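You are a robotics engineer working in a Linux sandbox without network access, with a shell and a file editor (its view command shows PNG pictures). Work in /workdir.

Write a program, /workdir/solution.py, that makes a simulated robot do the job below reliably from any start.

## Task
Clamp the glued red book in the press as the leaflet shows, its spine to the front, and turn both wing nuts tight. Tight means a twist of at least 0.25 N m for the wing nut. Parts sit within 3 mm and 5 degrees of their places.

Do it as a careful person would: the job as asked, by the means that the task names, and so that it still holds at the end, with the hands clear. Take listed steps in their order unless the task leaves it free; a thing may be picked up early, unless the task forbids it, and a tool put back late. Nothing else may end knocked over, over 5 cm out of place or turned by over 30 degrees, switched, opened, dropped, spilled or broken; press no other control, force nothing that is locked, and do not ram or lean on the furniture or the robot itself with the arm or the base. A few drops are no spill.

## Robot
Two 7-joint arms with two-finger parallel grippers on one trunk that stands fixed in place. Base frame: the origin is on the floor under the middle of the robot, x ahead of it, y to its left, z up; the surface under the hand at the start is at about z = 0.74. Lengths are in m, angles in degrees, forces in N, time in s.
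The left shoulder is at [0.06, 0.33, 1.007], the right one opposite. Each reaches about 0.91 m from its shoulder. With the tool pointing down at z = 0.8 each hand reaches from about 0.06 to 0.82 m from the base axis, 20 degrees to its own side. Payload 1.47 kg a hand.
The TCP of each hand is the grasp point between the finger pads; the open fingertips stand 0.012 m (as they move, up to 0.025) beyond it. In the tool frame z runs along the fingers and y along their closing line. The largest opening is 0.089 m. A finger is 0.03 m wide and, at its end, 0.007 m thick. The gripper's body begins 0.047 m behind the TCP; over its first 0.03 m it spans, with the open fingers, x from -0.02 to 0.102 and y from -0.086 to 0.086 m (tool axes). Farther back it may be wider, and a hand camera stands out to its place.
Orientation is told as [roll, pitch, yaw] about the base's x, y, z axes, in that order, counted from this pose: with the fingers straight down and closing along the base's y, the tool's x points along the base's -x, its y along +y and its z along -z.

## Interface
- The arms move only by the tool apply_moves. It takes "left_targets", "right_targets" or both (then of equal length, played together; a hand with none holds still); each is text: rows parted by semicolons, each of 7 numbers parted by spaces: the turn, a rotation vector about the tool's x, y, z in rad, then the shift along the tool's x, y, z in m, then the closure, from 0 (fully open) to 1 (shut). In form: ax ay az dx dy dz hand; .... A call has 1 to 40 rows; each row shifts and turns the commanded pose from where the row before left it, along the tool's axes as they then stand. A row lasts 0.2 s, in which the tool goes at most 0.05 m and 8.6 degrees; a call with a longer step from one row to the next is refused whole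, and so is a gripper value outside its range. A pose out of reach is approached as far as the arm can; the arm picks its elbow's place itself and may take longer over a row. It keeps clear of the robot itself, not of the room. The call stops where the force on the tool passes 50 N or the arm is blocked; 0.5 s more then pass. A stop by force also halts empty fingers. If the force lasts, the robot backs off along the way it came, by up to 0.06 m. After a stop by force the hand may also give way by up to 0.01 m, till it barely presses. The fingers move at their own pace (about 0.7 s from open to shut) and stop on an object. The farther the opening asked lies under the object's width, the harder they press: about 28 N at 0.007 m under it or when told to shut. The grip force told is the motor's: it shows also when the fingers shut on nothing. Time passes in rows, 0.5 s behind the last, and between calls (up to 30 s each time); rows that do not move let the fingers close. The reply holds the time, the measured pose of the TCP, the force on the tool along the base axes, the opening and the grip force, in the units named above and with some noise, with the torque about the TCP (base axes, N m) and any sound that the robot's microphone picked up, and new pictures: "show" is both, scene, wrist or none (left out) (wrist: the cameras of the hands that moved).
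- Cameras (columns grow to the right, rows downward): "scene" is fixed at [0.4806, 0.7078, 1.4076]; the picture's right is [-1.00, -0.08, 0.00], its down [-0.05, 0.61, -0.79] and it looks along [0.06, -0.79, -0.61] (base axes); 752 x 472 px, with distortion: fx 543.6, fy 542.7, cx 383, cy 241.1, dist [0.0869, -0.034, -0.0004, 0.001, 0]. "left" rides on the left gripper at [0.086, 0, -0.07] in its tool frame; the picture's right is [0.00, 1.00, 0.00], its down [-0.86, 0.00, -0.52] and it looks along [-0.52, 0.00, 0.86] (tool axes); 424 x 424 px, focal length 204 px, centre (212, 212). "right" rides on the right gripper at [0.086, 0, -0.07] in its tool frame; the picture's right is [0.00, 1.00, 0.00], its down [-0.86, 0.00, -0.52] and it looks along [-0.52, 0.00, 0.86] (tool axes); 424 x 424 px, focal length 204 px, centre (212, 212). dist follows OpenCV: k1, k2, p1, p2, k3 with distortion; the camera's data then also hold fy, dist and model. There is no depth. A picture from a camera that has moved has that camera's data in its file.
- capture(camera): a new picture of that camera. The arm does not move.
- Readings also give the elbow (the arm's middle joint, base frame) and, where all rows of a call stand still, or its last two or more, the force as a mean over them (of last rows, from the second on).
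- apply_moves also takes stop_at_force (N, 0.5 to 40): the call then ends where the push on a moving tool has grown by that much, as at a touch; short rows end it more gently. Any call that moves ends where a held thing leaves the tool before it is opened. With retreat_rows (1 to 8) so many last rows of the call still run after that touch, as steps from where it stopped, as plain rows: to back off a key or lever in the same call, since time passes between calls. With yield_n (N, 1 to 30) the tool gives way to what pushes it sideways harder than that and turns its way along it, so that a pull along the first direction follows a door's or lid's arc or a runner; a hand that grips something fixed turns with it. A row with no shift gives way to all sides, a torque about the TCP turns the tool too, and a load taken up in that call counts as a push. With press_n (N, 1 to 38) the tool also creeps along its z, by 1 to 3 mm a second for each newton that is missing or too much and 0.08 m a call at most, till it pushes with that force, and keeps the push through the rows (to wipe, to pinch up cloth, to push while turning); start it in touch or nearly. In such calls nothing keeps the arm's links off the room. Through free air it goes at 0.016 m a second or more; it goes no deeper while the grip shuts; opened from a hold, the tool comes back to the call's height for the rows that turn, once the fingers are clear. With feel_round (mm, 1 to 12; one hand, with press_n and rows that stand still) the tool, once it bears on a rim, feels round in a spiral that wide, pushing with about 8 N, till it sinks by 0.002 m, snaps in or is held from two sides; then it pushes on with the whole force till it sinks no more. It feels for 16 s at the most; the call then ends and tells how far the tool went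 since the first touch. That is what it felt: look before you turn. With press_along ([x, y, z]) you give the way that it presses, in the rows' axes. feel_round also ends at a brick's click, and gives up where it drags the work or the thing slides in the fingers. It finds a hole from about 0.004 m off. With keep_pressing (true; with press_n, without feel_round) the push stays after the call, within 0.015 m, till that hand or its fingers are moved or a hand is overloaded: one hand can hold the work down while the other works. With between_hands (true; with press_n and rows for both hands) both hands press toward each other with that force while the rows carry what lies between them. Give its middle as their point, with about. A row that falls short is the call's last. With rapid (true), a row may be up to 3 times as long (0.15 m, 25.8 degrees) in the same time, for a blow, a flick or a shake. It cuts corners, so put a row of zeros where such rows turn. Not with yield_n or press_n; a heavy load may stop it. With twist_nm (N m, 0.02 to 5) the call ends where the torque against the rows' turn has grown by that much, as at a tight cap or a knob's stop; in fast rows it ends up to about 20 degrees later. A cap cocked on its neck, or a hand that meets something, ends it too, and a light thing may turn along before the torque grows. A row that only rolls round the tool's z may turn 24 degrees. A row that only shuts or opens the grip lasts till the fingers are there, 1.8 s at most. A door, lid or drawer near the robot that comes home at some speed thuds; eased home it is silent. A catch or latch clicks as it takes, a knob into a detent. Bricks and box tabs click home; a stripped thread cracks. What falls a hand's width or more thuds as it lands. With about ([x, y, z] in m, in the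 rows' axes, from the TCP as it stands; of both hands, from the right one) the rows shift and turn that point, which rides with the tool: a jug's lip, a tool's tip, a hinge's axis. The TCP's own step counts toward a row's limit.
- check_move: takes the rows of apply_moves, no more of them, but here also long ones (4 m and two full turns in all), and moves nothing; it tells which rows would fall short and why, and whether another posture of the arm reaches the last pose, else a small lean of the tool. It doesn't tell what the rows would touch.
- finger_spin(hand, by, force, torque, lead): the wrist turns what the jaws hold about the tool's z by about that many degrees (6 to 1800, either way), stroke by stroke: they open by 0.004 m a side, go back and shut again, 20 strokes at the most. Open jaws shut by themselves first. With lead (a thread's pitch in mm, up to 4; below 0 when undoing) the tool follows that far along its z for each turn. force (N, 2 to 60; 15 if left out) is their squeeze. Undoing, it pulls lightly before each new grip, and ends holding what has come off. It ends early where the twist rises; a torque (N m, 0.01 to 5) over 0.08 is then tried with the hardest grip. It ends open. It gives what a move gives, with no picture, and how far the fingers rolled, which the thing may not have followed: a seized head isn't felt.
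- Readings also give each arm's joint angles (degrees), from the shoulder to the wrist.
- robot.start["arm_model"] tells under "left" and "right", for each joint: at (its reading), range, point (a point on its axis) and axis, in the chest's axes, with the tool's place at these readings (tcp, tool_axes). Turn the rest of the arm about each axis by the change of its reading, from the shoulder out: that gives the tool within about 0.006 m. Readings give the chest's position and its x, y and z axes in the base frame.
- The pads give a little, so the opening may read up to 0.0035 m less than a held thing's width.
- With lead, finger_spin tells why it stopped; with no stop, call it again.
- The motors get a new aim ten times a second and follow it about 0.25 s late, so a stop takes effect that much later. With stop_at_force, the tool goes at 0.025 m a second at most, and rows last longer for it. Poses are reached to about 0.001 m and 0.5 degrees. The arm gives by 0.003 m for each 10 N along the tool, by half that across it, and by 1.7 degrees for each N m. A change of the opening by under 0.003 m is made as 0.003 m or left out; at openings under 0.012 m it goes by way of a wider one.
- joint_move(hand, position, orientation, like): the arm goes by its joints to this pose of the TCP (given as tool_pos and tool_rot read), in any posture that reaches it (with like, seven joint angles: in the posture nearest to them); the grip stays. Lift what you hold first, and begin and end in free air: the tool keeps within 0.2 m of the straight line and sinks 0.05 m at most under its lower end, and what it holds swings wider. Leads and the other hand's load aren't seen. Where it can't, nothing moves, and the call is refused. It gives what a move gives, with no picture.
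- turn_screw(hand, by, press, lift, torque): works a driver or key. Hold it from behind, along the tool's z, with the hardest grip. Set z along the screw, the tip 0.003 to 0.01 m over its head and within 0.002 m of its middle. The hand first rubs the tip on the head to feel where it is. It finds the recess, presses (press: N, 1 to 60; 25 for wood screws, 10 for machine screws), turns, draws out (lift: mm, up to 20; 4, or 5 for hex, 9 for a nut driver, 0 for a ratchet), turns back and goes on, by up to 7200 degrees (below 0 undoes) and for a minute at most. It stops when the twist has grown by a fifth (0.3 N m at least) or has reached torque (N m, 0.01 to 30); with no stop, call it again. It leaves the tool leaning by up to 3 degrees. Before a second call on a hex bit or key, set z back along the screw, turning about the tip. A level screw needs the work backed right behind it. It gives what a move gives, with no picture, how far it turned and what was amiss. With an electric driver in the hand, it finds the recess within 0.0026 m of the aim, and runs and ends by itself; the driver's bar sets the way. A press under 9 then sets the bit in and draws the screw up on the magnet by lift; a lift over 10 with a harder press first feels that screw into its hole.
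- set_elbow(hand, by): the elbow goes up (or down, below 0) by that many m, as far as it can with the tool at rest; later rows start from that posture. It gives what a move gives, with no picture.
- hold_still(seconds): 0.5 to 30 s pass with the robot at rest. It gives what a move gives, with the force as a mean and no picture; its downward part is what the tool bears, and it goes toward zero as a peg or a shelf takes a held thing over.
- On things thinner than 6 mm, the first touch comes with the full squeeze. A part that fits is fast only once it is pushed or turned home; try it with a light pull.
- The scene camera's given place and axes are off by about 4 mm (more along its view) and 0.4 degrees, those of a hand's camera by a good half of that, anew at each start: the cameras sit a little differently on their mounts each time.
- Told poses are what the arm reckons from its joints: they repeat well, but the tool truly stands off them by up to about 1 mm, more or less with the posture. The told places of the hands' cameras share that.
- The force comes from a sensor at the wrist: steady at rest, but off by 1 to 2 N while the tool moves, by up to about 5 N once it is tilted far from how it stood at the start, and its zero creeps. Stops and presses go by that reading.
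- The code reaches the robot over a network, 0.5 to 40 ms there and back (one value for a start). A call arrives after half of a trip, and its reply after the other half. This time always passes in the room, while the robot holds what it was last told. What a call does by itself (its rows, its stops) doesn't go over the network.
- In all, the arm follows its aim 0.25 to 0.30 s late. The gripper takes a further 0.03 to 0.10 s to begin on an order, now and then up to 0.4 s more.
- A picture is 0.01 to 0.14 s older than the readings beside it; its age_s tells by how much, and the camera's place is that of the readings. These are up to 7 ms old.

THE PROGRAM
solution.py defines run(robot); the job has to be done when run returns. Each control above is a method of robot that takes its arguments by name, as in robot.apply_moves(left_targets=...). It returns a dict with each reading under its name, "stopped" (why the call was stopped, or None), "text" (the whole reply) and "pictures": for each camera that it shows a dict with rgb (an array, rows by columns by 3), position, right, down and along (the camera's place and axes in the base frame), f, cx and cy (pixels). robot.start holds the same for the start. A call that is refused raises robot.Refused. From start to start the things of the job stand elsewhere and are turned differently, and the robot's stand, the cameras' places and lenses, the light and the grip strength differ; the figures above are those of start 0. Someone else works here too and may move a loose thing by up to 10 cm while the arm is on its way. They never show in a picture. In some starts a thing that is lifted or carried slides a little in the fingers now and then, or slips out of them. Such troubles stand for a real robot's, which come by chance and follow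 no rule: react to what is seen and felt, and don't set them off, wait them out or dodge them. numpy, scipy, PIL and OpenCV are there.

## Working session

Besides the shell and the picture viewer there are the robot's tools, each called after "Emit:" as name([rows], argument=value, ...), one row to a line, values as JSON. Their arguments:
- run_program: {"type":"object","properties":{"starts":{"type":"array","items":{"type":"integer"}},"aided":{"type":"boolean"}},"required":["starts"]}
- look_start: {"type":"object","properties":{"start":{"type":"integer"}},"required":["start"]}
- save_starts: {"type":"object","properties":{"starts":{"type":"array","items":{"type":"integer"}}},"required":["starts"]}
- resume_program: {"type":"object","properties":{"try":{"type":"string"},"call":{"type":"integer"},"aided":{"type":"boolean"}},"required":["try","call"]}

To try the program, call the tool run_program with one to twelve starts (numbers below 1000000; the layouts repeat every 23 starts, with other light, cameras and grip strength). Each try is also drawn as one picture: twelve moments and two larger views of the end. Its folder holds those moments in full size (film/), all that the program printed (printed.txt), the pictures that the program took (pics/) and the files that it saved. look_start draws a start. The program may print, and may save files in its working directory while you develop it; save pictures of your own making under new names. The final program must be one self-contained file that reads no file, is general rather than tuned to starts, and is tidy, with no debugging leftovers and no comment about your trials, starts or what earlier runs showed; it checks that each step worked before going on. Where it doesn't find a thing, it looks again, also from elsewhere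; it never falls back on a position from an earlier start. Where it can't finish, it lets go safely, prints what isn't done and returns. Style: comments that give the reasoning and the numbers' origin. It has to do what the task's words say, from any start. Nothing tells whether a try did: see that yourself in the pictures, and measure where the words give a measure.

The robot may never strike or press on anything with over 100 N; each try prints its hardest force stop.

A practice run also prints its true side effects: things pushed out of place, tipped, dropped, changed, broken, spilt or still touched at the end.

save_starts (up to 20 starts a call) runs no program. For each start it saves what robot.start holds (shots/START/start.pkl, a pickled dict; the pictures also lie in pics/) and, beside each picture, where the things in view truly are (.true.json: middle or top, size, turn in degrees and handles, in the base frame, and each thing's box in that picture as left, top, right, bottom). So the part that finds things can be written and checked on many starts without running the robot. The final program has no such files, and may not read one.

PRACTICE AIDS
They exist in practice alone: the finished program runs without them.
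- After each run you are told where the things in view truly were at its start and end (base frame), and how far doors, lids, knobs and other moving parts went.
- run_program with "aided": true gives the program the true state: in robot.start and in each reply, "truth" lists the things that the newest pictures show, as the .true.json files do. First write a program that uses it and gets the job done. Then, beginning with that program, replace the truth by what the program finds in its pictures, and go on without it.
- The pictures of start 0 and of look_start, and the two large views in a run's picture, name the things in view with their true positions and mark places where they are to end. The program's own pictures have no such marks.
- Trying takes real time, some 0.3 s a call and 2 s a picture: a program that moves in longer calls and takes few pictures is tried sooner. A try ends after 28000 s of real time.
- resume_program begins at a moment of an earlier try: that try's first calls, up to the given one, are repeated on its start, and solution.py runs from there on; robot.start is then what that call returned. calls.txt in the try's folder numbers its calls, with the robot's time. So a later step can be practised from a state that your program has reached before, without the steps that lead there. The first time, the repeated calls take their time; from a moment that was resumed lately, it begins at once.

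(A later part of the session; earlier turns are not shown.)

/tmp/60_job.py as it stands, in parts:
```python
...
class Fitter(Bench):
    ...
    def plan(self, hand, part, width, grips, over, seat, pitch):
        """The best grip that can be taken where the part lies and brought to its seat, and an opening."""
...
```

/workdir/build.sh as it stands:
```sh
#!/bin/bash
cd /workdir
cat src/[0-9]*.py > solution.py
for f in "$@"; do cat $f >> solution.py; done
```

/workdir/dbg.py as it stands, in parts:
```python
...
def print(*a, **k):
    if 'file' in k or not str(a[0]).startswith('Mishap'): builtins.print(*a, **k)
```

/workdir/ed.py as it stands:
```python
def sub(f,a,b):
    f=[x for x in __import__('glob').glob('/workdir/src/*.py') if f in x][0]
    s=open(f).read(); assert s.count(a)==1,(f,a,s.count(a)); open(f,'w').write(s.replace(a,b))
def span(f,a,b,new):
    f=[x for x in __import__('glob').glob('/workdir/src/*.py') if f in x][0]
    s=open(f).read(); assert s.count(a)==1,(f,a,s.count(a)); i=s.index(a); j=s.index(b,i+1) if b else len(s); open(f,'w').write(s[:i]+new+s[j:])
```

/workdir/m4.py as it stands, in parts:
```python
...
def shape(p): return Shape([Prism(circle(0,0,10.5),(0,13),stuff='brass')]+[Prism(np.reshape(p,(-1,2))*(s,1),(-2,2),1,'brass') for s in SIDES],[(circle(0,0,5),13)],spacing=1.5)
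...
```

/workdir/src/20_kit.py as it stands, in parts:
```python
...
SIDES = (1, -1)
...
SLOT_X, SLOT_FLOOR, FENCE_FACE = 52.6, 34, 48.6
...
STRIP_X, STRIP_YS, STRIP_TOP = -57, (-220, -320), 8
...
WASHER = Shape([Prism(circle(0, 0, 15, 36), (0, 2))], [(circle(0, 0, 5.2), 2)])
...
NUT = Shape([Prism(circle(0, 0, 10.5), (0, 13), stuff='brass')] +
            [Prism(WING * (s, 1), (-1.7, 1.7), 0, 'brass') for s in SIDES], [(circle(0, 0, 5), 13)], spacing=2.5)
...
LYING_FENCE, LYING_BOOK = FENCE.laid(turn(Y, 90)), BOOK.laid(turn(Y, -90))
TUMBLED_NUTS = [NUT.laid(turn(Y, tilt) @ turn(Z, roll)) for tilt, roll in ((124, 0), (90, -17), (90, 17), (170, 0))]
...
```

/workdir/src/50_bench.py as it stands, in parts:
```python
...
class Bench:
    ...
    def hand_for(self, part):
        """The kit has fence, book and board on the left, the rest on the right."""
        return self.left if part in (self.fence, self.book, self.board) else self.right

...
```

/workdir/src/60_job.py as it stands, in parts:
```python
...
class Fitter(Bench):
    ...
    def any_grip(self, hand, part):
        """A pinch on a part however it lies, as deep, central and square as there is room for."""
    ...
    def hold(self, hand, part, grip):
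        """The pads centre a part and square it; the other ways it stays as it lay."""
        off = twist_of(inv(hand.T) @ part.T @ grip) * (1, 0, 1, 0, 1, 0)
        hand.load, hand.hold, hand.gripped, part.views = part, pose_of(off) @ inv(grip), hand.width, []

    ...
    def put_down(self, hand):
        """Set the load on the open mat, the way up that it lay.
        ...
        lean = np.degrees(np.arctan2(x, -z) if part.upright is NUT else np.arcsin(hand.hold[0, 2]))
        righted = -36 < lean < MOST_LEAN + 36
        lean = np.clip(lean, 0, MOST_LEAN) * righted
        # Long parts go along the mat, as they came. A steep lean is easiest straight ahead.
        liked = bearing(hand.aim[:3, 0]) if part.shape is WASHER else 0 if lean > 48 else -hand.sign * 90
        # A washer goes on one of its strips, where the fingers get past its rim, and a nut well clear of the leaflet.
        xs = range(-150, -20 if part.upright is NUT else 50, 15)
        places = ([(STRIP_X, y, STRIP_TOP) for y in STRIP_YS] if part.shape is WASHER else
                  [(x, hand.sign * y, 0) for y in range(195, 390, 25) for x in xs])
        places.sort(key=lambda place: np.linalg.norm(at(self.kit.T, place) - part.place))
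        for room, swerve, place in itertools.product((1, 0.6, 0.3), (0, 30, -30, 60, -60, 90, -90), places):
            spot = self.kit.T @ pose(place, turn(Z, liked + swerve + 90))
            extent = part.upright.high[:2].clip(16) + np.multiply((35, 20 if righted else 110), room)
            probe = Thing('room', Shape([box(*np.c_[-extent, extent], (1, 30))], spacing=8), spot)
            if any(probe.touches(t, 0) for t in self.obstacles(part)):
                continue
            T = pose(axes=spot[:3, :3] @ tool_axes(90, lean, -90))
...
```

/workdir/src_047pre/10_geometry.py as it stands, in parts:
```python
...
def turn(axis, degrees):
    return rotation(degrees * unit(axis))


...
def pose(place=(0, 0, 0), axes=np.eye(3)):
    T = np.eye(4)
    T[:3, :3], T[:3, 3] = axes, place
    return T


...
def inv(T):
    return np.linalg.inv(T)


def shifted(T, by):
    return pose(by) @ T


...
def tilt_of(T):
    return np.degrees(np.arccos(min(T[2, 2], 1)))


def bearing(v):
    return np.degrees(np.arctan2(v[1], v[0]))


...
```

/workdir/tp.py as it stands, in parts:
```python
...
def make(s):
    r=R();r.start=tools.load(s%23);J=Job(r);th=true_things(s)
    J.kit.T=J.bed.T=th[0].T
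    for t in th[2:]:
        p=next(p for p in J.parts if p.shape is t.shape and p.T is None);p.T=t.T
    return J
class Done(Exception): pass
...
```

```bash
cd /workdir && cat runs/047_start302/log.txt | cut -c1-220 | tail -90
```

```text
  1     4s ork/survey/park/cross/swing/made/by_joints l [-308.2  333.5  278.2] w88.7 F[0.2 0.2 0.1] Tz0.00 q[ -19  -27   -2  132   -1   74 -110]
  2     5s ook_from/travel/cross/swing/made/by_joints r [ -90.1 -119.4  208.7] w88.7 F[-0.3  0.3  0. ] Tz-0.06 q[  26   21    1   96   17   49 -102]
  3     6s rk/survey/look_from/travel/cross/move/play r [ -90.  -119.5  205. ] w88.7 F[-0.4  0.3  0.4] Tz-0.06 q[  26   21    1   97   17   49 -102]
  6    11s ook_from/travel/cross/swing/made/by_joints r [-70.4  -0.2 209.4] w88.7 F[-0.5 -0.2 -0.3] Tz-0.04 q[ 55  30 -17  92 -15  28  34]
  7    11s rk/survey/look_from/travel/cross/move/play r [-70.2   0.2 205.7] w88.7 F[-0.4  0.4  0.5] Tz-0.09 q[ 55  30 -17  92 -15  28  34]
 10    13s work/survey/look_from/travel/cross/play    r [-70.    0.3 210.7] w88.7 F[-0.2  0.1 -0.4] Tz-0.07 q[ 55  30 -17  92 -15  28  34]
 11    15s ook_from/travel/cross/swing/made/by_joints r [-70.2  59.4 211. ] w88.7 F[-0.2 -0.1  0.1] Tz-0.02 q[ 51  58 -13  36  -4  73 114]
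 14    19s ook_from/travel/cross/swing/made/by_joints r [-150.4 -290.8  210.4] w88.7 F[-0.3  0.1 -0.2] Tz-0.04 q[ 34  -7 -14 134 -20  30  35]
 15    20s rk/survey/look_from/travel/cross/move/play r [-149.9 -290.3  204.5] w88.7 F[0.2 0.1 0.1] Tz-0.03 q[ 34  -6 -14 134 -20  30  35]
 18    24s ook_from/travel/cross/swing/made/by_joints r [-110.  -380.   205.2] w88.7 F[-0.6  0.2 -0.3] Tz-0.09 q[  -4   11    2  108   28   65 -105]
 21    29s rom/travel/park/cross/swing/made/by_joints r [-305.9 -566.3  278.9] w88.7 F[-0.4 -0.2  0. ] Tz-0.01 q[ -19  -27   -2  133    0   74 -110]
 22    30s ook_from/travel/cross/swing/made/by_joints l [-89.7 118.9 208.7] w88.7 F[-0.3 -0.1 -1.6] Tz0.02 q[  -2    9    6  111   22   54 -128]
 23    31s rk/survey/look_from/travel/cross/move/play l [-89.8 120.  204.9] w88.7 F[-0.4 -0.2 -1.3] Tz0.03 q[  -2    9    6  112   22   53 -128]
 26    36s ook_from/travel/cross/swing/made/by_joints l [-69.8   0.1 209.8] w88.7 F[ 1.5  0.2 -1.5] Tz-0.05 q[  5   7  16 125 -20  14  18]
 27    36s rk/survey/look_from/travel/cross/move/play l [-70.6  -0.3 205.1] w88.7 F[ 1.4  0.2 -1.4] Tz-0.04 q[  5   8  15 125 -22  14  19]
 30    40s ook_from/travel/cross/swing/made/by_joints l [-69.4 -60.2 210.2] w88.7 F[1.3 0.3 0.5] Tz0.04 q[ 47  32 -22  78  -4  71 100]
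 33    44s ook_from/travel/cross/swing/made/by_joints l [-150.4  289.6  205.5] w88.7 F[ 1.6 -0.1 -0.6] Tz0.00 q[-22 -11  12 140  14  27 -21]
 36    48s ook_from/travel/cross/swing/made/by_joints l [-109.9  380.6  205.2] w88.7 F[-1.  -0.4 -1.6] Tz0.06 q[ -32   23    6   90   20   79 -122]
    fit@25 work/survey/calibrate station share 0.82 moved [ 1.7  2.7  0.4 -0.   0.  -0. ] onbed [ 0.7 -1.3  0.4 -0.  -0.  -0.1] 
=== STEP 38 fence in its slot
 39    69s ong/take/travel/cross/swing/made/by_joints l [-176.2  262.5  206.6] w88.7 F[ 1.4 -0.2  1.8] Tz0.11 q[  3   0   4 122 -33  66 113]
 40    71s nce/bring_long/take/travel/cross/move/play l [-176.5  263.   103.9] w32.0 F[ 1.3 -0.4  1.8] Tz0.11 q[  3   9   3 128 -39  53 123]
    fit@42 e/stayed/follow/share_of fence share 0.85 moved [ 0.6  0.5 -0.  -0.   0.  -0.2] onbed [-177.9  269.8   -0.1   -0.     0.1  179.8] 
 43    75s work/fit_fence/bring_long/take/move/play   l [-176.5  262.9   43.9] w32.0 F[ 1.4 -0.3  1.8] Tz0.11 q[  0  17   5 129 -46  47 130]
    fit@45 e/stayed/follow/share_of fence share 0.88 moved [ 0.3  0.5 -0.   0.   0.   0. ] onbed [-178.2  269.3   -0.1   -0.     0.1  179.9] 
 46    78s work/fit_fence/bring_long/take/settle/play l [-177.4  262.1   44.4] w32.0 F[ 1.4 -0.2  1.7] Tz0.11 q[  0  17   5 129 -46  47 130]
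 47    79s work/fit_fence/bring_long/take/grip/play   l [-176.3  262.6   44.6] w8.0 F[ 1.5 -0.3  1.6] Tz0.09 q[  0  17   5 129 -46  47 130]
 48    82s fence/bring_long/present/travel/cross/play l [-128.9  261.7  215.9] w0.0 F[ 1.4 -0.3  1.6] Tz0.11 q[  0   8   7 111 -33  69 112] heard: thud stopped in row 12 (left hand): the held thing left the tool; the com
!!! TROUBLE work/fit_fence/bring_long/present/travel/cross/play/arrive the fence slipped out of the fingers
 50    84s work/back_off/grip/play                    l [-128.9  261.8  216.1] w12.0 F[ 1.3 -0.3  1.8] Tz0.10 q[  1   8   7 111 -33  69 112]
 51    85s work/back_off/move/play                    l [-129.3  246.4  242.1] w12.0 F[ 1.3 -0.3  1.8] Tz0.10 q[  2   7   8 108 -32  73 111]
=== STEP 51 fence in its slot
 52    89s ook_from/travel/cross/swing/made/by_joints l [-149.5  288.8  210.6] w12.0 F[ 1.5  0.4 -0.8] Tz-0.02 q[-20 -12  10 140  14  27 -20]
 53    90s find/find/look_from/travel/cross/move/play l [-149.2  289.   205.7] w88.7 F[ 1.5  0.3 -1. ] Tz-0.02 q[-20 -11  10 140  14  26 -20]
 56    93s ook_from/travel/cross/swing/made/by_joints l [-109.   379.3  205.7] w88.7 F[-1.2 -0.2 -1.7] Tz0.07 q[ -31   23    4   90   21   80 -122]
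 59    97s ook_from/travel/cross/swing/made/by_joints l [-38.8 298.6 210.7] w88.7 F[ 1.3  0.3 -1.3] Tz-0.04 q[-10   8   1 120  23  26 -38]
    found book up [ 40. 270.  53.] tilt 0/0 
    found pressing board up [-71. 299.  13.] tilt 0/0 
    found fence fallen [-214.  280.    0.] tilt 13/77 
=== STEP 61 fence in its slot
 62   110s ake/take/travel/cross/swing/made/by_joints l [-218.3  278.9  209. ] w88.7 F[ 1.1  0.4 -0.4] Tz-0.02 q[-18 -20   8 142   7  44  66]
 63   112s ring_long/take/take/travel/cross/move/play l [-218.3  278.8   81.1] w45.5 F[ 1.1  0.5 -0.2] Tz-0.01 q[-18  -3   9 151   7  20  65]
    fit@65 e/stayed/follow/share_of fence share 0.92 moved [ 0.1 -0.9  1.   0.1  0.3 -0.4] onbed [-213.5  278.7   -3.1    1.5  -12.8   -9.9] 
 66   116s raise_fence/bring_long/take/take/move/play l [-219.3  277.1   22.3] w45.5 F[ 0.9  0.1 -0.2] Tz0.00 q[-16   8   7 152   4   8  67]
    fit@68 e/stayed/follow/share_of fence share 0.95 moved [ 0.2 -0.3  0.4 -0.1 -1.5 -0.1] onbed [-213.4  278.4   -2.7    1.3  -14.3  -10. ] 
 69   118s raise_fence/bring_long/take/take/grip/play l [-218.7  277.4   22.3] w32.0 F[ 0.9  0.6 -0.3] Tz-0.01 q[-16   8   7 152   4   7  67]
!!! TROUBLE work/fit_fence/raise_fence/bring_long/take the fence lay awkwardly and is set down anew
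 71   121s work/back_off/move/play                    l [-218.6  276.9   52. ] w32.0 F[ 0.9  0.5 -0.5] Tz-0.01 q[-16   2   7 152   5  14  67]
!!! TROUBLE work/put_down there is no room to set the fence down
 73   128s work/back_off/move/play                    l [-219.2  276.9   82.7] w32.0 F[ 1.   0.6 -0.5] Tz-0.02 q[-16  -4   7 151   6  20  67]
!!! TROUBLE work/put_down there is no room to set the fence down
 75   135s work/back_off/move/play                    l [-218.6  277.1  112.7] w32.0 F[ 1.2  0.4 -0.8] Tz-0.01 q[-16  -8   7 150   6  26  67]
!!! TROUBLE work/put_down there is no room to set the fence down
 77   142s work/back_off/move/play                    l [-218.9  276.7  143. ] w32.0 F[ 1.   0.4 -0.5] Tz-0.01 q[-16 -13   7 148   6  32  67]
!!! TROUBLE leave/put_down there is no room to set the fence down
 78   154s leave/feel/move/play                       l [-217.5  276.7   44.2] w32.0 F[ 0.8  0.3 -0.5] Tz0.00 q[-16   4   7 152   5  12  67]
 79   157s leave/feel/move/play                       l [-217.3  277.1   22.5] w32.0 F[ 1.   0.1 -0.5] Tz0.00 q[-15   8   6 152   4   8  67] stopped in row 11 (left hand): the force on the tool changed by as much as was 
 80   158s leave/let_go/grip/play                     l [-217.3  277.2   22.5] w44.0 F[ 1.1  0.1 -0.4] Tz0.00 q[-15   8   6 152   4   8  67]
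 81   159s leave/let_go/move/play                     l [-217.6  277.2   67.9] w44.0 F[ 0.8  0.3 -0.2] Tz-0.01 q[-15  -1   6 151   5  17  67]
 82   161s leave/park/cross/play                      l [-217.5  277.2  211.7] w44.0 F[ 0.8  0.4 -0.4] Tz-0.01 q[-15 -19   6 141   5  45  67]
 83   165s leave/park/cross/swing/made/by_joints      l [-304.3  333.7  278.7] w44.0 F[0.1 0.  0.2] Tz0.00 q[ -18  -27   -2  133   -1   74 -110]
=== STEP 83 fence in its slot
cpu 43.619385331000004
```

View /workdir/runs/047_start302/film.png

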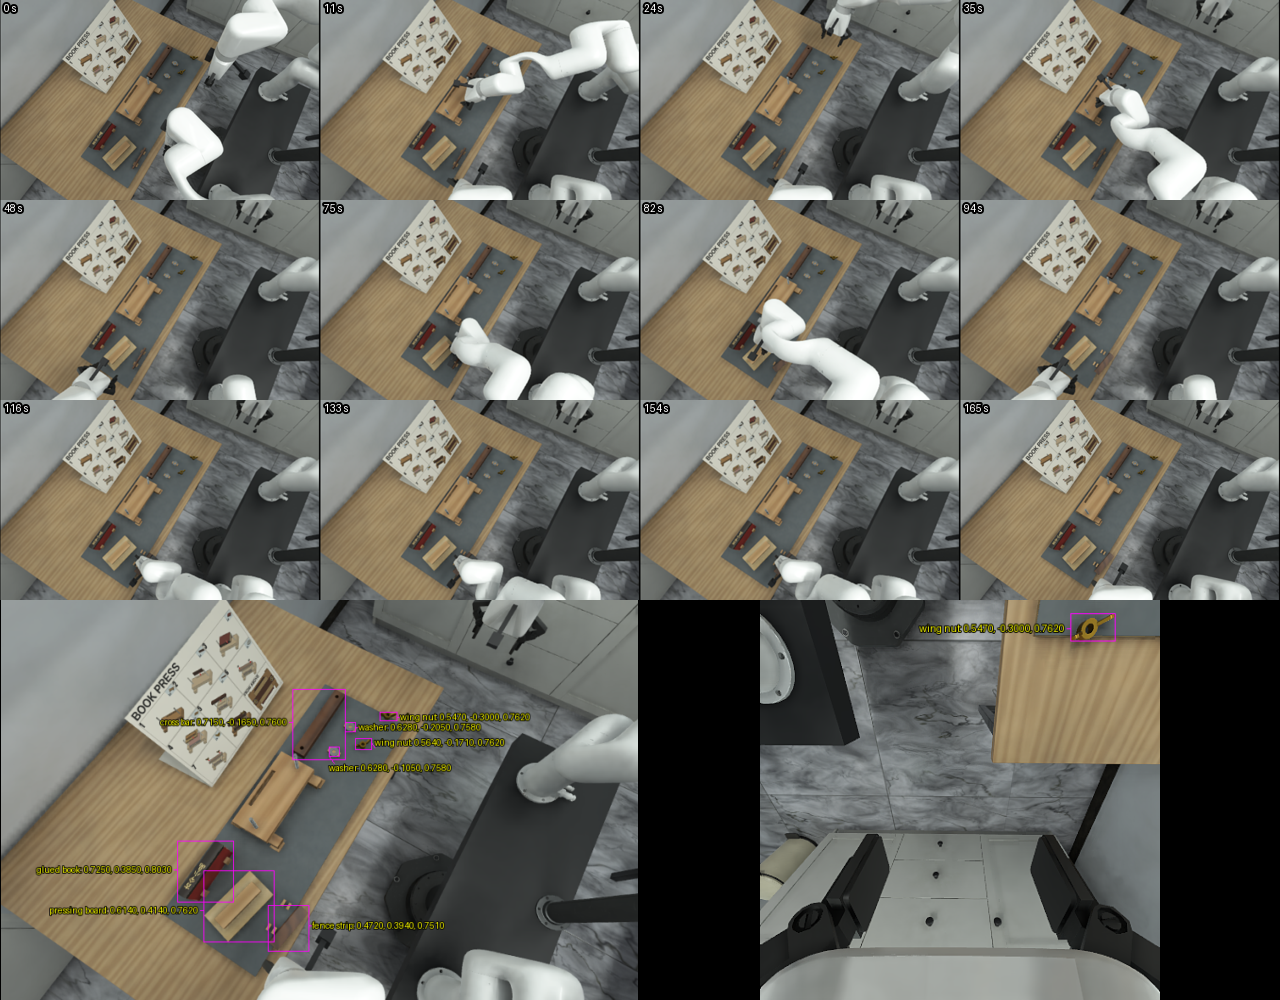

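```bash
cd /workdir && cat tp.py && cat t11.py && ls shots | head -50
```

```text
from dev import *
import sys,time
class R:
    class Refused(Exception): pass
def make(s):
    r=R();r.start=tools.load(s%23);J=Job(r);th=true_things(s)
    J.kit.T=J.bed.T=th[0].T
    for t in th[2:]:
        p=next(p for p in J.parts if p.shape is t.shape and p.T is None);p.T=t.T
    return J
class Done(Exception): pass
def plans(J):
    out=[]
    def take(hand,part,stance,plan):
        way=plan()
        if not way: raise Trouble('x')
        g,width,o=way;lean=np.degrees(np.arccos(-g[2,2]));here=J.holding(hand,part,part.T,g)
        out.append(f'{part.name[:2]}{lean:.0f}/{g[1,3]:.0f}+{o-width:.0f}k{angle_between(here,part.T@g):.0f}');raise Done
    J.take=take
    seats=[(J.fence,pose((SLOT_X,0,34))),(J.book,pose((48.6,0,58),turn(Y,-90))),(J.board,pose((0.5,0,70))),(J.bar,pose((0,0,96)))]+[(J.washers[i],pose((0,SIDES[i]*105,118))) for i in (0,1)]+[(J.nuts[i],pose((0,SIDES[i]*105,127.8))) for i in (0,1)]
    steps=[J.fit_fence,J.lay_book,J.lay_board,J.fit_bar]+[functools.partial(f,i) for f in (J.fit_washer,J.start_nut) for i in (0,1)]
    for st,(p,seat) in zip(steps,seats):
        if p.T is None: out.append('none');continue
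        try: st()
        except Done: pass
        except Trouble as e: out.append('FAIL '+p.name)
        p.T=J.bed.T@seat;J.seats[p]=seat
    return out
if __name__=='__main__':
  for s in map(int,sys.argv[1:]) if sys.argv[1:] else range(23):
    t0=time.time();J=make(s);print(s,J.kit.place[:2].round().astype(int),'|'.join(plans(J)),f'{time.time()-t0:.0f}s')
from tp import *
J=make(int(sys.argv[1])); p=J.nuts[0]; h=J.right
seats=[(J.fence,pose((SLOT_X,0,34))),(J.book,pose((48.6,0,58),turn(Y,-90))),(J.board,pose((0.5,0,70))),(J.bar,pose((0,0,96)))]
for q,s in seats: q.T=J.bed.T@s
for q in (*J.washers,J.nuts[1]): q.T=None
for sh in (NUT,*TUMBLED_NUTS[:2]):
    t0=time.time()
    for xy in ((-64,-150),(0,-150),(0,-175),(-100,-100),(-85,0),(80,-290),(-225,-250)):
        o=''
        for yaw in range(0,360,45):
            p.shape=sh; p.T=J.kit.T@pose((*xy,0 if xy[0]>-205 else -9),turn(Z,yaw))
            if any(Thing('',sh,shifted(p.T,Z)).touches(t,0) for t in J.obstacles(p)): o+='x'; continue
            try:
                g,w,_=J.any_grip(h,p); T=p.T@g; own=p.T@sh.own
                o+='B' if w>45 and T[2,0]<-.4 and T[:3,0]@own[:3,2]>0 else 'L' if T[2,2]>-.98 else 'W' if w>45 and T[:3,0]@own[:3,2]>0 else 'w' if w>45 else 'h'
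            except Trouble: o+='.'
        print(xy,o,end=' | ')
    print(round((time.time()-t0)/56,1))
0
1
10
11
12
13
14
15
16
17
18
19
2
20
21
22
3
4
5
6
7
8
9
```

```bash
cd /workdir && for s in 300 301; do echo == $s; grep -E "TROUBLE|STEP|cpu" runs/047_start$s/log.txt | cut -c1-150; done; grep -E "twist_nut.*(grip|play)" runs/047_start300/log.txt | cut -c1-140 | tail -60
```

```text
== 300
=== STEP 36 fence in its slot
=== STEP 58 book on the bed
=== STEP 88 pressing board on the book
=== STEP 108 cross bar on the rods
=== STEP 129 left washer on its rod
=== STEP 151 right washer on its rod
=== STEP 173 left wing nut on its rod
=== STEP 205 right wing nut on its rod
=== STEP 231 left wing nut run down
=== STEP 282 right wing nut run down
=== STEP 333 wing nuts tight
=== STEP 414 end
=== STEP 416 end
cpu 23.552704312
== 301
=== STEP 36 fence in its slot
=== STEP 58 book on the bed
=== STEP 87 pressing board on the book
=== STEP 110 cross bar on the rods
=== STEP 135 left washer on its rod
=== STEP 157 right washer on its rod
=== STEP 179 left wing nut on its rod
=== STEP 204 right wing nut on its rod
=== STEP 230 left wing nut run down
=== STEP 285 right wing nut run down
=== STEP 332 wing nuts tight
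=== STEP 439 end
=== STEP 441 end
cpu 24.260443668999997
347   527s work/tighten/twist_nut/play                r [  -0.4 -104.8  147.7] w19.2 F[-2.4 -4.7  1.8] Tz0.04 q[24 34 -2 81  1 65 15]
348   529s work/tighten/twist_nut/grip/play           r [  -0.3 -104.9  147.6] w65.6 F[-0.1  0.4  0.3] Tz0.01 q[24 34 -2 81  1 65 15]
349   530s work/tighten/twist_nut/play                r [  -0.1 -104.6  147.5] w65.6 F[-0.2  0.4  0. ] Tz0.00 q[23 34  0 82  0 65  6]
350   531s work/tighten/twist_nut/settle/play         r [   0.2 -104.2  147.9] w65.6 F[ 0.1  0.2 -0.1] Tz0.00 q[23 34  0 82  0 65  6]
351   533s work/tighten/twist_nut/settle/play         r [   0.4 -105.2  147.7] w65.6 F[-0.2  0.5  0.1] Tz0.00 q[23 34  0 82  0 65  6]
352   534s work/tighten/twist_nut/settle/play         r [   0.6 -104.2  148.6] w65.6 F[-0.3  0.3 -0.1] Tz0.00 q[23 34  0 81  0 65  6]
353   536s work/tighten/twist_nut/settle/play         r [   0.6 -104.7  148.2] w65.6 F[-0.1  0.3  0. ] Tz0.01 q[23 34  0 81  0 65  6]
354   538s work/tighten/twist_nut/settle/play         r [   1.1 -105.2  148.4] w65.6 F[ 0.   0.5 -0.1] Tz0.00 q[23 34  0 81  0 65  6]
355   539s work/tighten/twist_nut/grip/play           r [   0.9 -104.8  148.3] w20.4 F[-0.2  1.   0.1] Tz-0.01 q[23 34  0 81  0 65  6]
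356   544s work/tighten/twist_nut/play                r [   0.  -106.1  147.9] w19.6 F[-0.4 -2.9  0.1] Tz0.23 q[ 32  34 -12  82   8  65  74]
357   546s work/tighten/twist_nut/play                r [   0.  -106.1  147.9] w19.6 F[-0.3 -3.6  0.4] Tz0.24 q[ 32  34 -12  82   8  65  75]
358   547s work/tighten/twist_nut/play                r [   0.  -106.   147.9] w19.6 F[ 0.2 -3.1  0.2] Tz0.23 q[ 32  34 -13  81   8  65  76]
359   548s work/tighten/twist_nut/play                r [  -0.2 -106.   147.9] w19.6 F[ 0.  -3.6  0.8] Tz0.28 q[ 32  34 -13  82   8  65  77]
360   549s work/tighten/twist_nut/grip/play           r [  -0.4 -103.6  147.7] w65.6 F[-0.7  0.4 -0.3] Tz0.00 q[ 32  35 -13  81   8  65  78]
361   555s work/tighten/twist_nut/play                r [   0.  -103.9  147.9] w65.6 F[ 0.   0.8 -0.4] Tz0.01 q[   7   36   21   81  -13   6
362   557s work/tighten/twist_nut/settle/play         r [  -0.3 -103.7  147.9] w65.6 F[-0.4  0.7 -0.3] Tz0.01 q[  7  36  21  81 -13  66 -99]
363   558s work/tighten/twist_nut/settle/play         r [   0.6 -103.8  148. ] w65.6 F[0.1 0.1 0.1] Tz0.00 q[   7   36   21   81  -13   66 -
364   560s work/tighten/twist_nut/settle/play         r [   0.7 -104.5  148.7] w65.6 F[-0.1  0.2 -0.3] Tz0.00 q[   7   36   21   81  -13   6
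365   562s work/tighten/twist_nut/settle/play         r [   0.4 -105.3  148. ] w65.6 F[-0.2  0.3  0.1] Tz0.00 q[   7   36   21   82  -13   6
366   563s work/tighten/twist_nut/settle/play         r [   0.5 -104.6  147.5] w65.6 F[-0.2  0.3 -0.4] Tz0.00 q[   7   36   21   81  -13   6
367   565s work/tighten/twist_nut/settle/play         r [   1.4 -104.9  148. ] w65.6 F[-0.1  0.  -0.8] Tz0.01 q[   7   36   21   81  -13   6
368   566s work/tighten/twist_nut/grip/play           r [   0.3 -106.   147.8] w20.0 F[-3.5 -1.4  0.5] Tz-0.07 q[   7   36   21   81  -13   
369   568s work/tighten/twist_nut/play                r [  -0.4 -105.5  147.9] w19.6 F[ 0.1 -0.3 -0.2] Tz-0.06 q[  8  35  19  81 -12  66 -90
370   569s work/tighten/twist_nut/play                r [  -0.4 -105.5  147.9] w19.6 F[-1.   1.8 -0.1] Tz0.25 q[  8  35  19  81 -12  66 -89]
371   570s work/tighten/twist_nut/play                r [  -0.4 -105.5  147.9] w19.6 F[-1.3  2.5 -0.1] Tz0.34 q[  8  35  19  81 -11  66 -88]
372   571s work/tighten/twist_nut/play                r [  -0.5 -105.5  147.9] w19.6 F[-1.2  3.   0. ] Tz0.35 q[  9  35  19  81 -11  66 -87]
373   572s work/tighten/twist_nut/play                r [  -0.5 -105.5  147.9] w19.6 F[-1.5  2.9  0.1] Tz0.40 q[  9  35  18  82 -11  65 -86]
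374   573s work/tighten/twist_nut/play                r [  -0.4 -105.5  147.9] w19.6 F[-3.4  1.9  0.5] Tz0.42 q[  9  35  18  81 -11  66 -84]
375   574s work/tighten/twist_nut/play                r [  -0.4 -105.6  147.9] w19.6 F[-2.4  2.1  0.3] Tz0.43 q[  9  35  18  81 -11  66 -83]
376   576s work/tighten/twist_nut/play                r [  -0.5 -105.5  147.9] w20.0 F[-2.   2.6 -0.4] Tz0.47 q[  9  35  18  81 -11  66 -81]
377   577s work/tighten/twist_nut/grip/play           r [   0.  -106.   147.7] w66.4 F[-0.2  0.3 -0.2] Tz0.00 q[ 10  35  17  81 -11  65 -80]
378   578s twist_nut/watch_nut/travel/park/cross/play r [   0.1 -106.1  201. ] w66.4 F[-0.1  0.2 -0.5] Tz0.00 q[ 10  33  18  76 -10  73 -81]
381   584s twist_nut/watch_nut/travel/cross/move/play l [ -1.4 107.4 180.3] w65.6 F[ 0.1 -0.4  0.6] Tz-0.01 q[19 30  1 83  0 68  0]
384   586s work/tighten/twist_nut/straddle/play       l [ -1.5 108.3 183.9] w65.6 F[ 0.  -0.6  0.4] Tz-0.01 q[ 17  29   4  83  -2  68 -16]
385   588s work/tighten/twist_nut/straddle/move/play  l [ -1.7 108.  148.6] w65.6 F[-0.1 -0.3  0.6] Tz-0.01 q[ 17  31   4  86  -2  63 -15]
386   590s work/tighten/twist_nut/settle/play         l [ -1.6 107.9 148.8] w65.6 F[-0.4 -0.3  0.5] Tz0.00 q[ 17  31   4  86  -2  63 -15]
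387   591s work/tighten/twist_nut/grip/play           l [ -2.2 107.1 148.7] w20.4 F[-2.2 -2.1  0.8] Tz-0.06 q[ 17  31   4  86  -2  63 -15]
388   595s work/tighten/twist_nut/play                l [ -2.5 107.7 148.5] w19.6 F[-0.3 -0.6  0.4] Tz-0.11 q[ 14  31   8  86  -4  63 -37] s
389   596s work/tighten/twist_nut/play                l [ -2.6 107.7 148.5] w19.6 F[ 0.8 -1.   0.4] Tz0.17 q[ 14  31   8  86  -4  63 -38]
390   597s work/tighten/twist_nut/play                l [ -2.5 107.6 148.5] w19.6 F[ 0.5 -1.2  0.3] Tz0.29 q[ 14  31   8  86  -5  63 -39]
391   598s work/tighten/twist_nut/play                l [ -2.4 107.5 148.5] w19.6 F[-1.1 -0.5  0.9] Tz0.32 q[ 13  31   8  86  -5  63 -40]
392   600s work/tighten/twist_nut/play                l [ -2.4 107.5 148.5] w19.6 F[ 0.8 -1.   0.3] Tz0.29 q[ 13  31   9  86  -5  63 -42]
393   601s work/tighten/twist_nut/play                l [ -2.4 107.5 148.5] w19.6 F[ 0.1 -0.8  0.3] Tz0.34 q[ 13  31   9  86  -5  63 -43]
394   602s work/tighten/twist_nut/play                l [ -2.4 107.4 148.5] w19.6 F[-0.7 -0.4  0.5] Tz0.35 q[ 13  31   9  86  -5  63 -45]
395   603s work/tighten/twist_nut/play                l [ -2.4 107.4 148.5] w19.6 F[-0.9 -0.7  1.1] Tz0.35 q[ 13  31   9  86  -6  63 -46]
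396   604s work/tighten/twist_nut/play                l [ -2.3 107.4 148.4] w20.0 F[-1.4 -0.4  1.3] Tz0.42 q[ 12  31  10  86  -6  63 -47]
397   605s work/tighten/twist_nut/play                l [ -2.3 107.4 148.4] w20.0 F[-0.9 -0.5  1.3] Tz0.45 q[ 12  31  10  86  -6  63 -49]
398   606s work/tighten/twist_nut/play                l [ -2.3 107.4 148.4] w20.0 F[ 0.5 -1.   0.3] Tz0.47 q[ 12  31  10  86  -6  63 -50]
399   608s work/tighten/twist_nut/grip/play           l [ -2.3 107.  148.4] w66.0 F[ 0.1 -0.2  0.4] Tz0.00 q[ 12  31  10  86  -6  63 -51]
400   609s twist_nut/watch_nut/travel/park/cross/play l [ -2.8 107.3 200.3] w66.0 F[ 0.1  0.  -0.1] Tz-0.01 q[ 12  29  11  81  -6  70 -51]
403   616s twist_nut/watch_nut/travel/cross/move/play r [   0.8 -104.4  179.4] w66.4 F[-0.3  0.3 -0.3] Tz0.00 q[22 33  1 78 -1 69  0]
406   620s work/tighten/twist_nut/straddle/play       r [   0.8 -104.1  181.6] w66.4 F[ 0.2  0.  -0.4] Tz0.00 q[ 10  34  18  77 -11  71 -93]
407   622s work/tighten/twist_nut/straddle/move/play  r [   1.1 -104.1  146.8] w66.4 F[ 0.3  0.5 -0.2] Tz0.00 q[ 10  36  18  81 -12  66 -92]
408   624s work/tighten/twist_nut/settle/play         r [   0.7 -104.4  146.9] w66.4 F[ 0.1  0.1 -0.2] Tz0.00 q[  9  35  18  81 -12  66 -92]
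409   625s work/tighten/twist_nut/grip/play           r [  -0.3 -105.2  146.7] w20.4 F[-3.5 -1.7  0.8] Tz-0.03 q[  9  35  18  81 -11  66 -92
410   626s work/tighten/twist_nut/play                r [  -0.9 -104.3  146.6] w19.6 F[ 0.5  0.9 -0.1] Tz-0.01 q[ 11  35  16  81 -10  65 -83
411   628s work/tighten/twist_nut/play                r [  -0.9 -104.4  146.6] w19.6 F[-0.6  2.7 -0.5] Tz0.30 q[ 11  35  16  81 -10  65 -82]
412   629s work/tighten/twist_nut/play                r [  -0.8 -104.6  146.6] w20.0 F[-0.6  3.1 -0.4] Tz0.41 q[ 11  35  16  82 -10  65 -81]
413   630s work/tighten/twist_nut/play                r [  -0.8 -104.8  146.6] w20.0 F[-1.8  2.4 -0.1] Tz0.59 q[ 11  35  16  82 -10  65 -80]
414   631s work/tighten/twist_nut/grip/play           r [  -0.7 -105.6  146.5] w65.6 F[-0.1  0.5  0.1] Tz0.00 q[ 11  35  16  82 -10  65 -79]
```

```bash
cd /workdir && cat > t13.py <<'EOF'
"""offline: part lies somewhere awkward -> any_grip -> put_down -> plan at the new place"""
from tp import *
from multiprocessing import Pool
def one(s):
    J=make(s); out=[]
    seats=[(J.fence,pose((SLOT_X,0,34))),(J.book,pose((48.6,0,58),turn(Y,-90))),(J.board,pose((0.5,0,70))),(J.bar,pose((0,0,96)))]+[(J.washers[i],pose((0,SIDES[i]*105,118))) for i in (0,1)]+[(J.nuts[i],pose((0,SIDES[i]*105,127.8))) for i in (0,1)]
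    steps=[J.fit_fence,J.lay_book,J.lay_board,J.fit_bar]+[functools.partial(f,i) for f in (J.fit_washer,J.start_nut) for i in (0,1)]
    got={}
    def carry(h,T): got['T']=T; raise Done
    J.carry_low=carry
    for st,(p,seat) in zip(steps,seats):
        if p.T is None: continue
        h=J.hand_for(p); T0=p.T; sh0=p.shape
        cases=[(p.shape,T0)]
        if p is J.fence: cases+=[(LYING_FENCE,J.kit.T@pose((-214,280,-3),turn(Y,-13)))]
        if p.upright is NUT: cases+=[(TUMBLED_NUTS[1],T0@pose(axes=turn(Z,a))) for a in (0,100)]
        for sh,T in cases:
            p.shape,p.T=sh,T
            try: g,w,_=J.any_grip(h,p)
            except Trouble: out.append(p.name[:2]+':nogrip'); continue
            h.T=h.aim=p.T@g; h.width=w; J.hold(h,p,g)
            t0=time.time()
            try: J.put_down(h)
            except Done: pass
            except Trouble: out.append(p.name[:2]+':NOROOM'); h.load=None; continue
            L=shifted(got['T'],-Z*30)@h.hold; h.load=None
            own=L@p.shape.own
            if p.upright is NUT:
                if tilt_of(own)>40: out.append('wi:lie'); continue
                p.shape=NUT; L=own
            k=inv(J.kit.T)@L; z=STRIP_TOP if p.shape is WASHER else 0
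            p.T=J.kit.T@pose((*k[:2,3],z),turn(Z,bearing(k[:3,1])-90))
            def take(hand,part,stance,plan):
                raise Done(bool(plan()))
            J.take=take
            try: st()
            except Done as d: ok=d.args[0]
            except Trouble: ok=False
            out.append(f"{p.name[:2]}{k[0,3]:.0f},{k[1,3]:.0f}{'' if ok else ':NOPLAN'}{'*%.0fs'%(time.time()-t0) if time.time()-t0>4 else ''}")
        p.shape=sh0; p.T=J.bed.T@seat; J.seats[p]=seat
    return f"{s} "+' '.join(out)
if __name__=='__main__':
    with Pool(4) as P:
        for r in P.imap(one,[int(a) for a in sys.argv[1:]] or range(23)): print(r,flush=True)
EOF
nproc; ./build.sh; time python3 t13.py
```

```text
2
0 fe-120,370*5s fe-150,370*5s bo-60,370*5s pr-75,245 cr45,-320 wa-57,-220 wa-57,-320 wi-135,-195 wi:lie wi-141,-195 wi-150,-295 wi-156,-295 wi:lie
1 fe-90,195 fe-90,195 bo-75,195*5s pr-75,320 cr30,-295 wa-57,-220 wa-57,-320 wi-150,-220 wi:lie wi-156,-220 wi-150,-370 wi-156,-370 wi-156,-370
2 fe:NOROOM fe:NOROOM bo:NOROOM pr-75,270 cr30,-295 wa-57,-220 wa-57,-320 wi-135,-320 wi-141,-320 wi:lie wi-150,-370 wi-156,-370 wi-156,-370
3 fe:NOROOM fe:NOROOM bo:NOROOM pr-75,295 cr30,-295 wa-57,-220 wa-57,-320 wi-135,-295 wi-141,-295 wi-141,-295 wi-135,-370 wi-141,-370 wi-141,-370
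4 fe-150,195*7s fe-135,195*7s bo-75,195*8s pr-75,320 cr30,-295 wa-57,-220 wa-57,-320 wi-135,-245 wi-141,-220 wi-141,-220 wi-135,-320 wi-141,-320 wi-141,-320
5 fe-75,179 fe-120,195 bo-30,220 pr-75,370 cr30,-295 wa-57,-220 wa-57,-320 wi-150,-195 wi-156,-195 wi-156,-195 wi-135,-370 wi-141,-370 wi-141,-370
6 fe:NOROOM fe:NOROOM bo:NOROOM pr-75,270 cr30,-295 wa-57,-220 wa-57,-320 wi-135,-220 wi-141,-220 wi-141,-220 wi-150,-370 wi-156,-370 wi-156,-370
7 fe-150,370*5s fe-150,370*5s bo15,370:NOPLAN*5s pr-75,270 cr30,-320 wa-57,-220 wa-57,-320 wi-150,-245 wi-156,-245 wi-156,-245 wi-150,-370 wi-156,-370 wi:lie
8 fe-90,195*5s fe-90,195*5s bo-75,195*5s pr-75,295 cr30,-345 wa-57,-220 wa-57,-320 wi-135,-220 wi-141,-220 wi-141,-220 wi-135,-370 wi-141,-370 wi:lie
9 fe-75,195 fe-75,195 bo-75,195*5s pr-75,345 cr45,-320 wa-57,-220 wa-57,-320 wi-135,-295 wi-141,-295 wi-141,-295 wi-135,-370 wi-141,-370 wi-141,-370
10 fe-150,370*5s fe-150,370*5s bo15,370*5s pr-75,245 cr30,-345 wa-57,-220 wa-57,-320 wi-150,-195 wi:lie wi-156,-195 wi-150,-295 wi:lie wi-156,-295
11 fe:NOROOM fe:NOROOM bo:NOROOM pr-75,270 cr30,-345 wa-57,-220 wa-57,-320 wi-135,-220 wi-141,-220 wi-141,-220 wi-150,-295 wi-156,-295 wi-156,-295
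12 fe-90,195*4s fe-90,195 bo-75,195*5s pr-75,320 cr30,-295 wa-57,-220 wa-57,-320 wi-150,-245 wi-156,-245 wi-156,-245 wi-135,-370 wi-141,-370 wi-141,-370
13 fe:NOROOM fe:NOROOM bo:NOROOM pr-75,270 cr30,-295 wa-57,-220 wa-57,-320 wi-135,-195 wi-141,-195 wi-141,-195 wi-150,-370 wi-156,-370 wi:lie
14 fe-150,370 fe-150,370 bo-150,370*5s pr-75,245 cr30,-295 wa-57,-220 wa-57,-320 wi-135,-295 wi-141,-295 wi-141,-295 wi-150,-370 wi-156,-370 wi-156,-370
15 fe-150,370 fe-150,370 bo15,370*6s pr-75,245 cr30,-295 wa-57,-220 wa-57,-320 wi-135,-220 wi-141,-220 wi-141,-220 wi-135,-370 wi:lie wi-141,-370
16 fe-75,195 fe-90,195 bo-75,195*5s pr-75,345 cr30,-295 wa-57,-220 wa-57,-320 wi-135,-195 wi-141,-195 wi-141,-195 wi-150,-370 wi-156,-370 wi:lie
17 fe:NOROOM fe:NOROOM bo:NOROOM pr-75,270 cr30,-295 wa-57,-220 wa-57,-320 wi-135,-195 wi-141,-195 wi-141,-195 wi-135,-370 wi-141,-370 wi-141,-370
18 fe-120,195 fe-120,195 bo-75,245*5s pr-75,370 cr30,-295 wa-57,-220 wa-57,-320 wi-135,-220 wi-141,-220 wi-141,-220 wi-150,-295 wi-156,-295 wi-156,-295
19 fe-150,370 fe-150,370 bo-60,370*4s pr-75,245 cr30,-295 wa-57,-220 wa-57,-320 wi-135,-220 wi-141,-220 wi-141,-220 wi-150,-345 wi-156,-345 wi:lie
20 fe:NOROOM fe:NOROOM bo:NOROOM pr-75,270 cr30,-295 wa-57,-220 wa-57,-320 wi-135,-195 wi:lie wi-141,-195 wi-135,-320 wi-141,-320 wi-141,-320
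21 fe-150,370*5s fe-150,370*4s bo15,370*4s pr-75,245 cr30,-295 wa-57,-220 wa-57,-320 wi-135,-220 wi-141,-195 wi-141,-195 wi-150,-270 wi-156,-270 wi-156,-270
22 fe:NOROOM fe:NOROOM bo:NOROOM pr-75,270 cr30,-370 wa-57,-220 wa-57,-320 wi-135,-220 wi-141,-220 wi-141,-220 wi-135,-345 wi-141,-345 wi:lie
real	2m42.468s
user	5m20.030s
sys	0m0.142s
```

```bash
cd /workdir && python3 - <<'EOF'
from ed import *
sub('60_', "for y in range(195, 390, 25) for x in xs]", "for y in range(20, 390, 25) for x in xs]")
EOF
./build.sh; time python3 t13.py
```

```text
0 fe-135,70 fe-150,70 bo-135,45 pr-75,245 cr45,-320 wa-57,-220 wa-57,-320 wi-135,-195 wi:lie wi-141,-195 wi-150,-295 wi-156,-295 wi:lie
1 fe-150,145 fe-150,145 bo-135,120 pr-75,320 cr30,-295 wa-57,-220 wa-57,-320 wi-150,-220 wi:lie wi-156,-220 wi-150,-370 wi-156,-370 wi-156,-370
2 fe-150,95 fe-150,95 bo-135,70 pr-75,270 cr30,-295 wa-57,-220 wa-57,-320 wi-135,-320 wi-141,-320 wi:lie wi-150,-370 wi-156,-370 wi-156,-370
3 fe-150,120 fe-150,120 bo-135,120 pr-75,295 cr30,-295 wa-57,-220 wa-57,-320 wi-135,-295 wi-141,-295 wi-141,-295 wi-135,-370 wi-141,-370 wi-141,-370
4 fe-150,145 fe-150,145 bo-135,120 pr-75,320 cr30,-295 wa-57,-220 wa-57,-320 wi-135,-245 wi-141,-220 wi-141,-220 wi-135,-320 wi-141,-320 wi-141,-320
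5 fe-166,145 fe-150,145 bo-135,120 pr-75,370 cr30,-295 wa-57,-220 wa-57,-320 wi-150,-170 wi-156,-170 wi-156,-170 wi-135,-370 wi-141,-370 wi-141,-370
6 fe-150,95 fe-150,95 bo-135,70 pr-75,270 cr30,-295 wa-57,-220 wa-57,-320 wi-135,-220 wi-141,-220 wi-141,-220 wi-150,-370 wi-156,-370 wi-156,-370
7 fe-150,145 fe-150,145 bo-135,120 pr-75,270 cr30,-320 wa-57,-220 wa-57,-320 wi-150,-245 wi-156,-245 wi-156,-245 wi-150,-370 wi-156,-370 wi:lie
8 fe-135,145 fe-150,145 bo-135,120 pr-75,295 cr30,-345 wa-57,-220 wa-57,-320 wi-135,-220 wi-141,-220 wi-141,-220 wi-135,-370 wi-141,-370 wi:lie
9 fe-150,145 fe-150,145 bo-135,120 pr-75,345 cr45,-320 wa-57,-220 wa-57,-320 wi-135,-295 wi-141,-295 wi-141,-295 wi-135,-370 wi-141,-370 wi-141,-370
10 fe-150,70 fe-150,70 bo-135,70 pr-75,245 cr30,-345 wa-57,-220 wa-57,-320 wi-150,-170 wi:lie wi-156,-170 wi-150,-295 wi:lie wi-156,-295
11 fe-150,95 fe-150,95 bo-135,70 pr-75,270 cr30,-345 wa-57,-220 wa-57,-320 wi-135,-220 wi-141,-220 wi-141,-220 wi-150,-295 wi-156,-295 wi-156,-295
12 fe-150,145 fe-150,145 bo-135,120 pr-75,320 cr30,-295 wa-57,-220 wa-57,-320 wi-150,-245 wi-156,-245 wi-156,-245 wi-135,-370 wi-141,-370 wi-141,-370
13 fe-150,95 fe-150,95 bo-135,70 pr-75,270 cr30,-295 wa-57,-220 wa-57,-320 wi-135,-170 wi-141,-170 wi-141,-170 wi-150,-370 wi-156,-370 wi:lie
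14 fe-150,70 fe-150,70 bo-135,45 pr-75,245 cr30,-295 wa-57,-220 wa-57,-320 wi-135,-295 wi-141,-295 wi-141,-295 wi-150,-370 wi-156,-370 wi-156,-370
15 fe-150,45 fe-150,45 bo-135,45 pr-75,245 cr30,-295 wa-57,-220 wa-57,-320 wi-135,-220 wi-141,-220 wi-141,-220 wi-135,-370 wi:lie wi-141,-370
16 fe-135,145 fe-150,145 bo-135,120 pr-75,345 cr30,-295 wa-57,-220 wa-57,-320 wi-135,-170 wi-141,-170 wi-141,-170 wi-150,-370 wi-156,-370 wi:lie
17 fe:NOROOM fe:NOROOM bo:NOROOM pr-75,270 cr30,-295 wa-57,-220 wa-57,-320 wi-135,-170 wi-141,-170 wi-141,-170 wi-135,-370 wi-141,-370 wi-141,-370
18 fe-135,145 fe-150,145 bo-135,120 pr-75,370 cr30,-295 wa-57,-220 wa-57,-320 wi-135,-220 wi-141,-220 wi-141,-220 wi-150,-295 wi-156,-295 wi-156,-295
19 fe-150,70 fe-150,70 bo-135,45 pr-75,245 cr30,-295 wa-57,-220 wa-57,-320 wi-135,-220 wi-141,-220 wi-141,-220 wi-150,-345 wi-156,-345 wi:lie
20 fe-150,95 fe-150,95 bo-135,70 pr-75,270 cr30,-295 wa-57,-220 wa-57,-320 wi-135,-170 wi:lie wi-141,-170 wi-135,-320 wi-141,-320 wi-141,-320
21 fe-150,70 fe-150,70 bo-135,45 pr-75,245 cr30,-295 wa-57,-220 wa-57,-320 wi-135,-220 wi-141,-195 wi-141,-195 wi-150,-270 wi-156,-270 wi-156,-270
22 fe-150,95 fe-150,95 bo-135,70 pr-75,270 cr30,-370 wa-57,-220 wa-57,-320 wi-135,-220 wi-141,-220 wi-141,-220 wi-135,-345 wi-141,-345 wi:lie
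real	1m29.038s
user	2m43.039s
sys	0m0.099s
```

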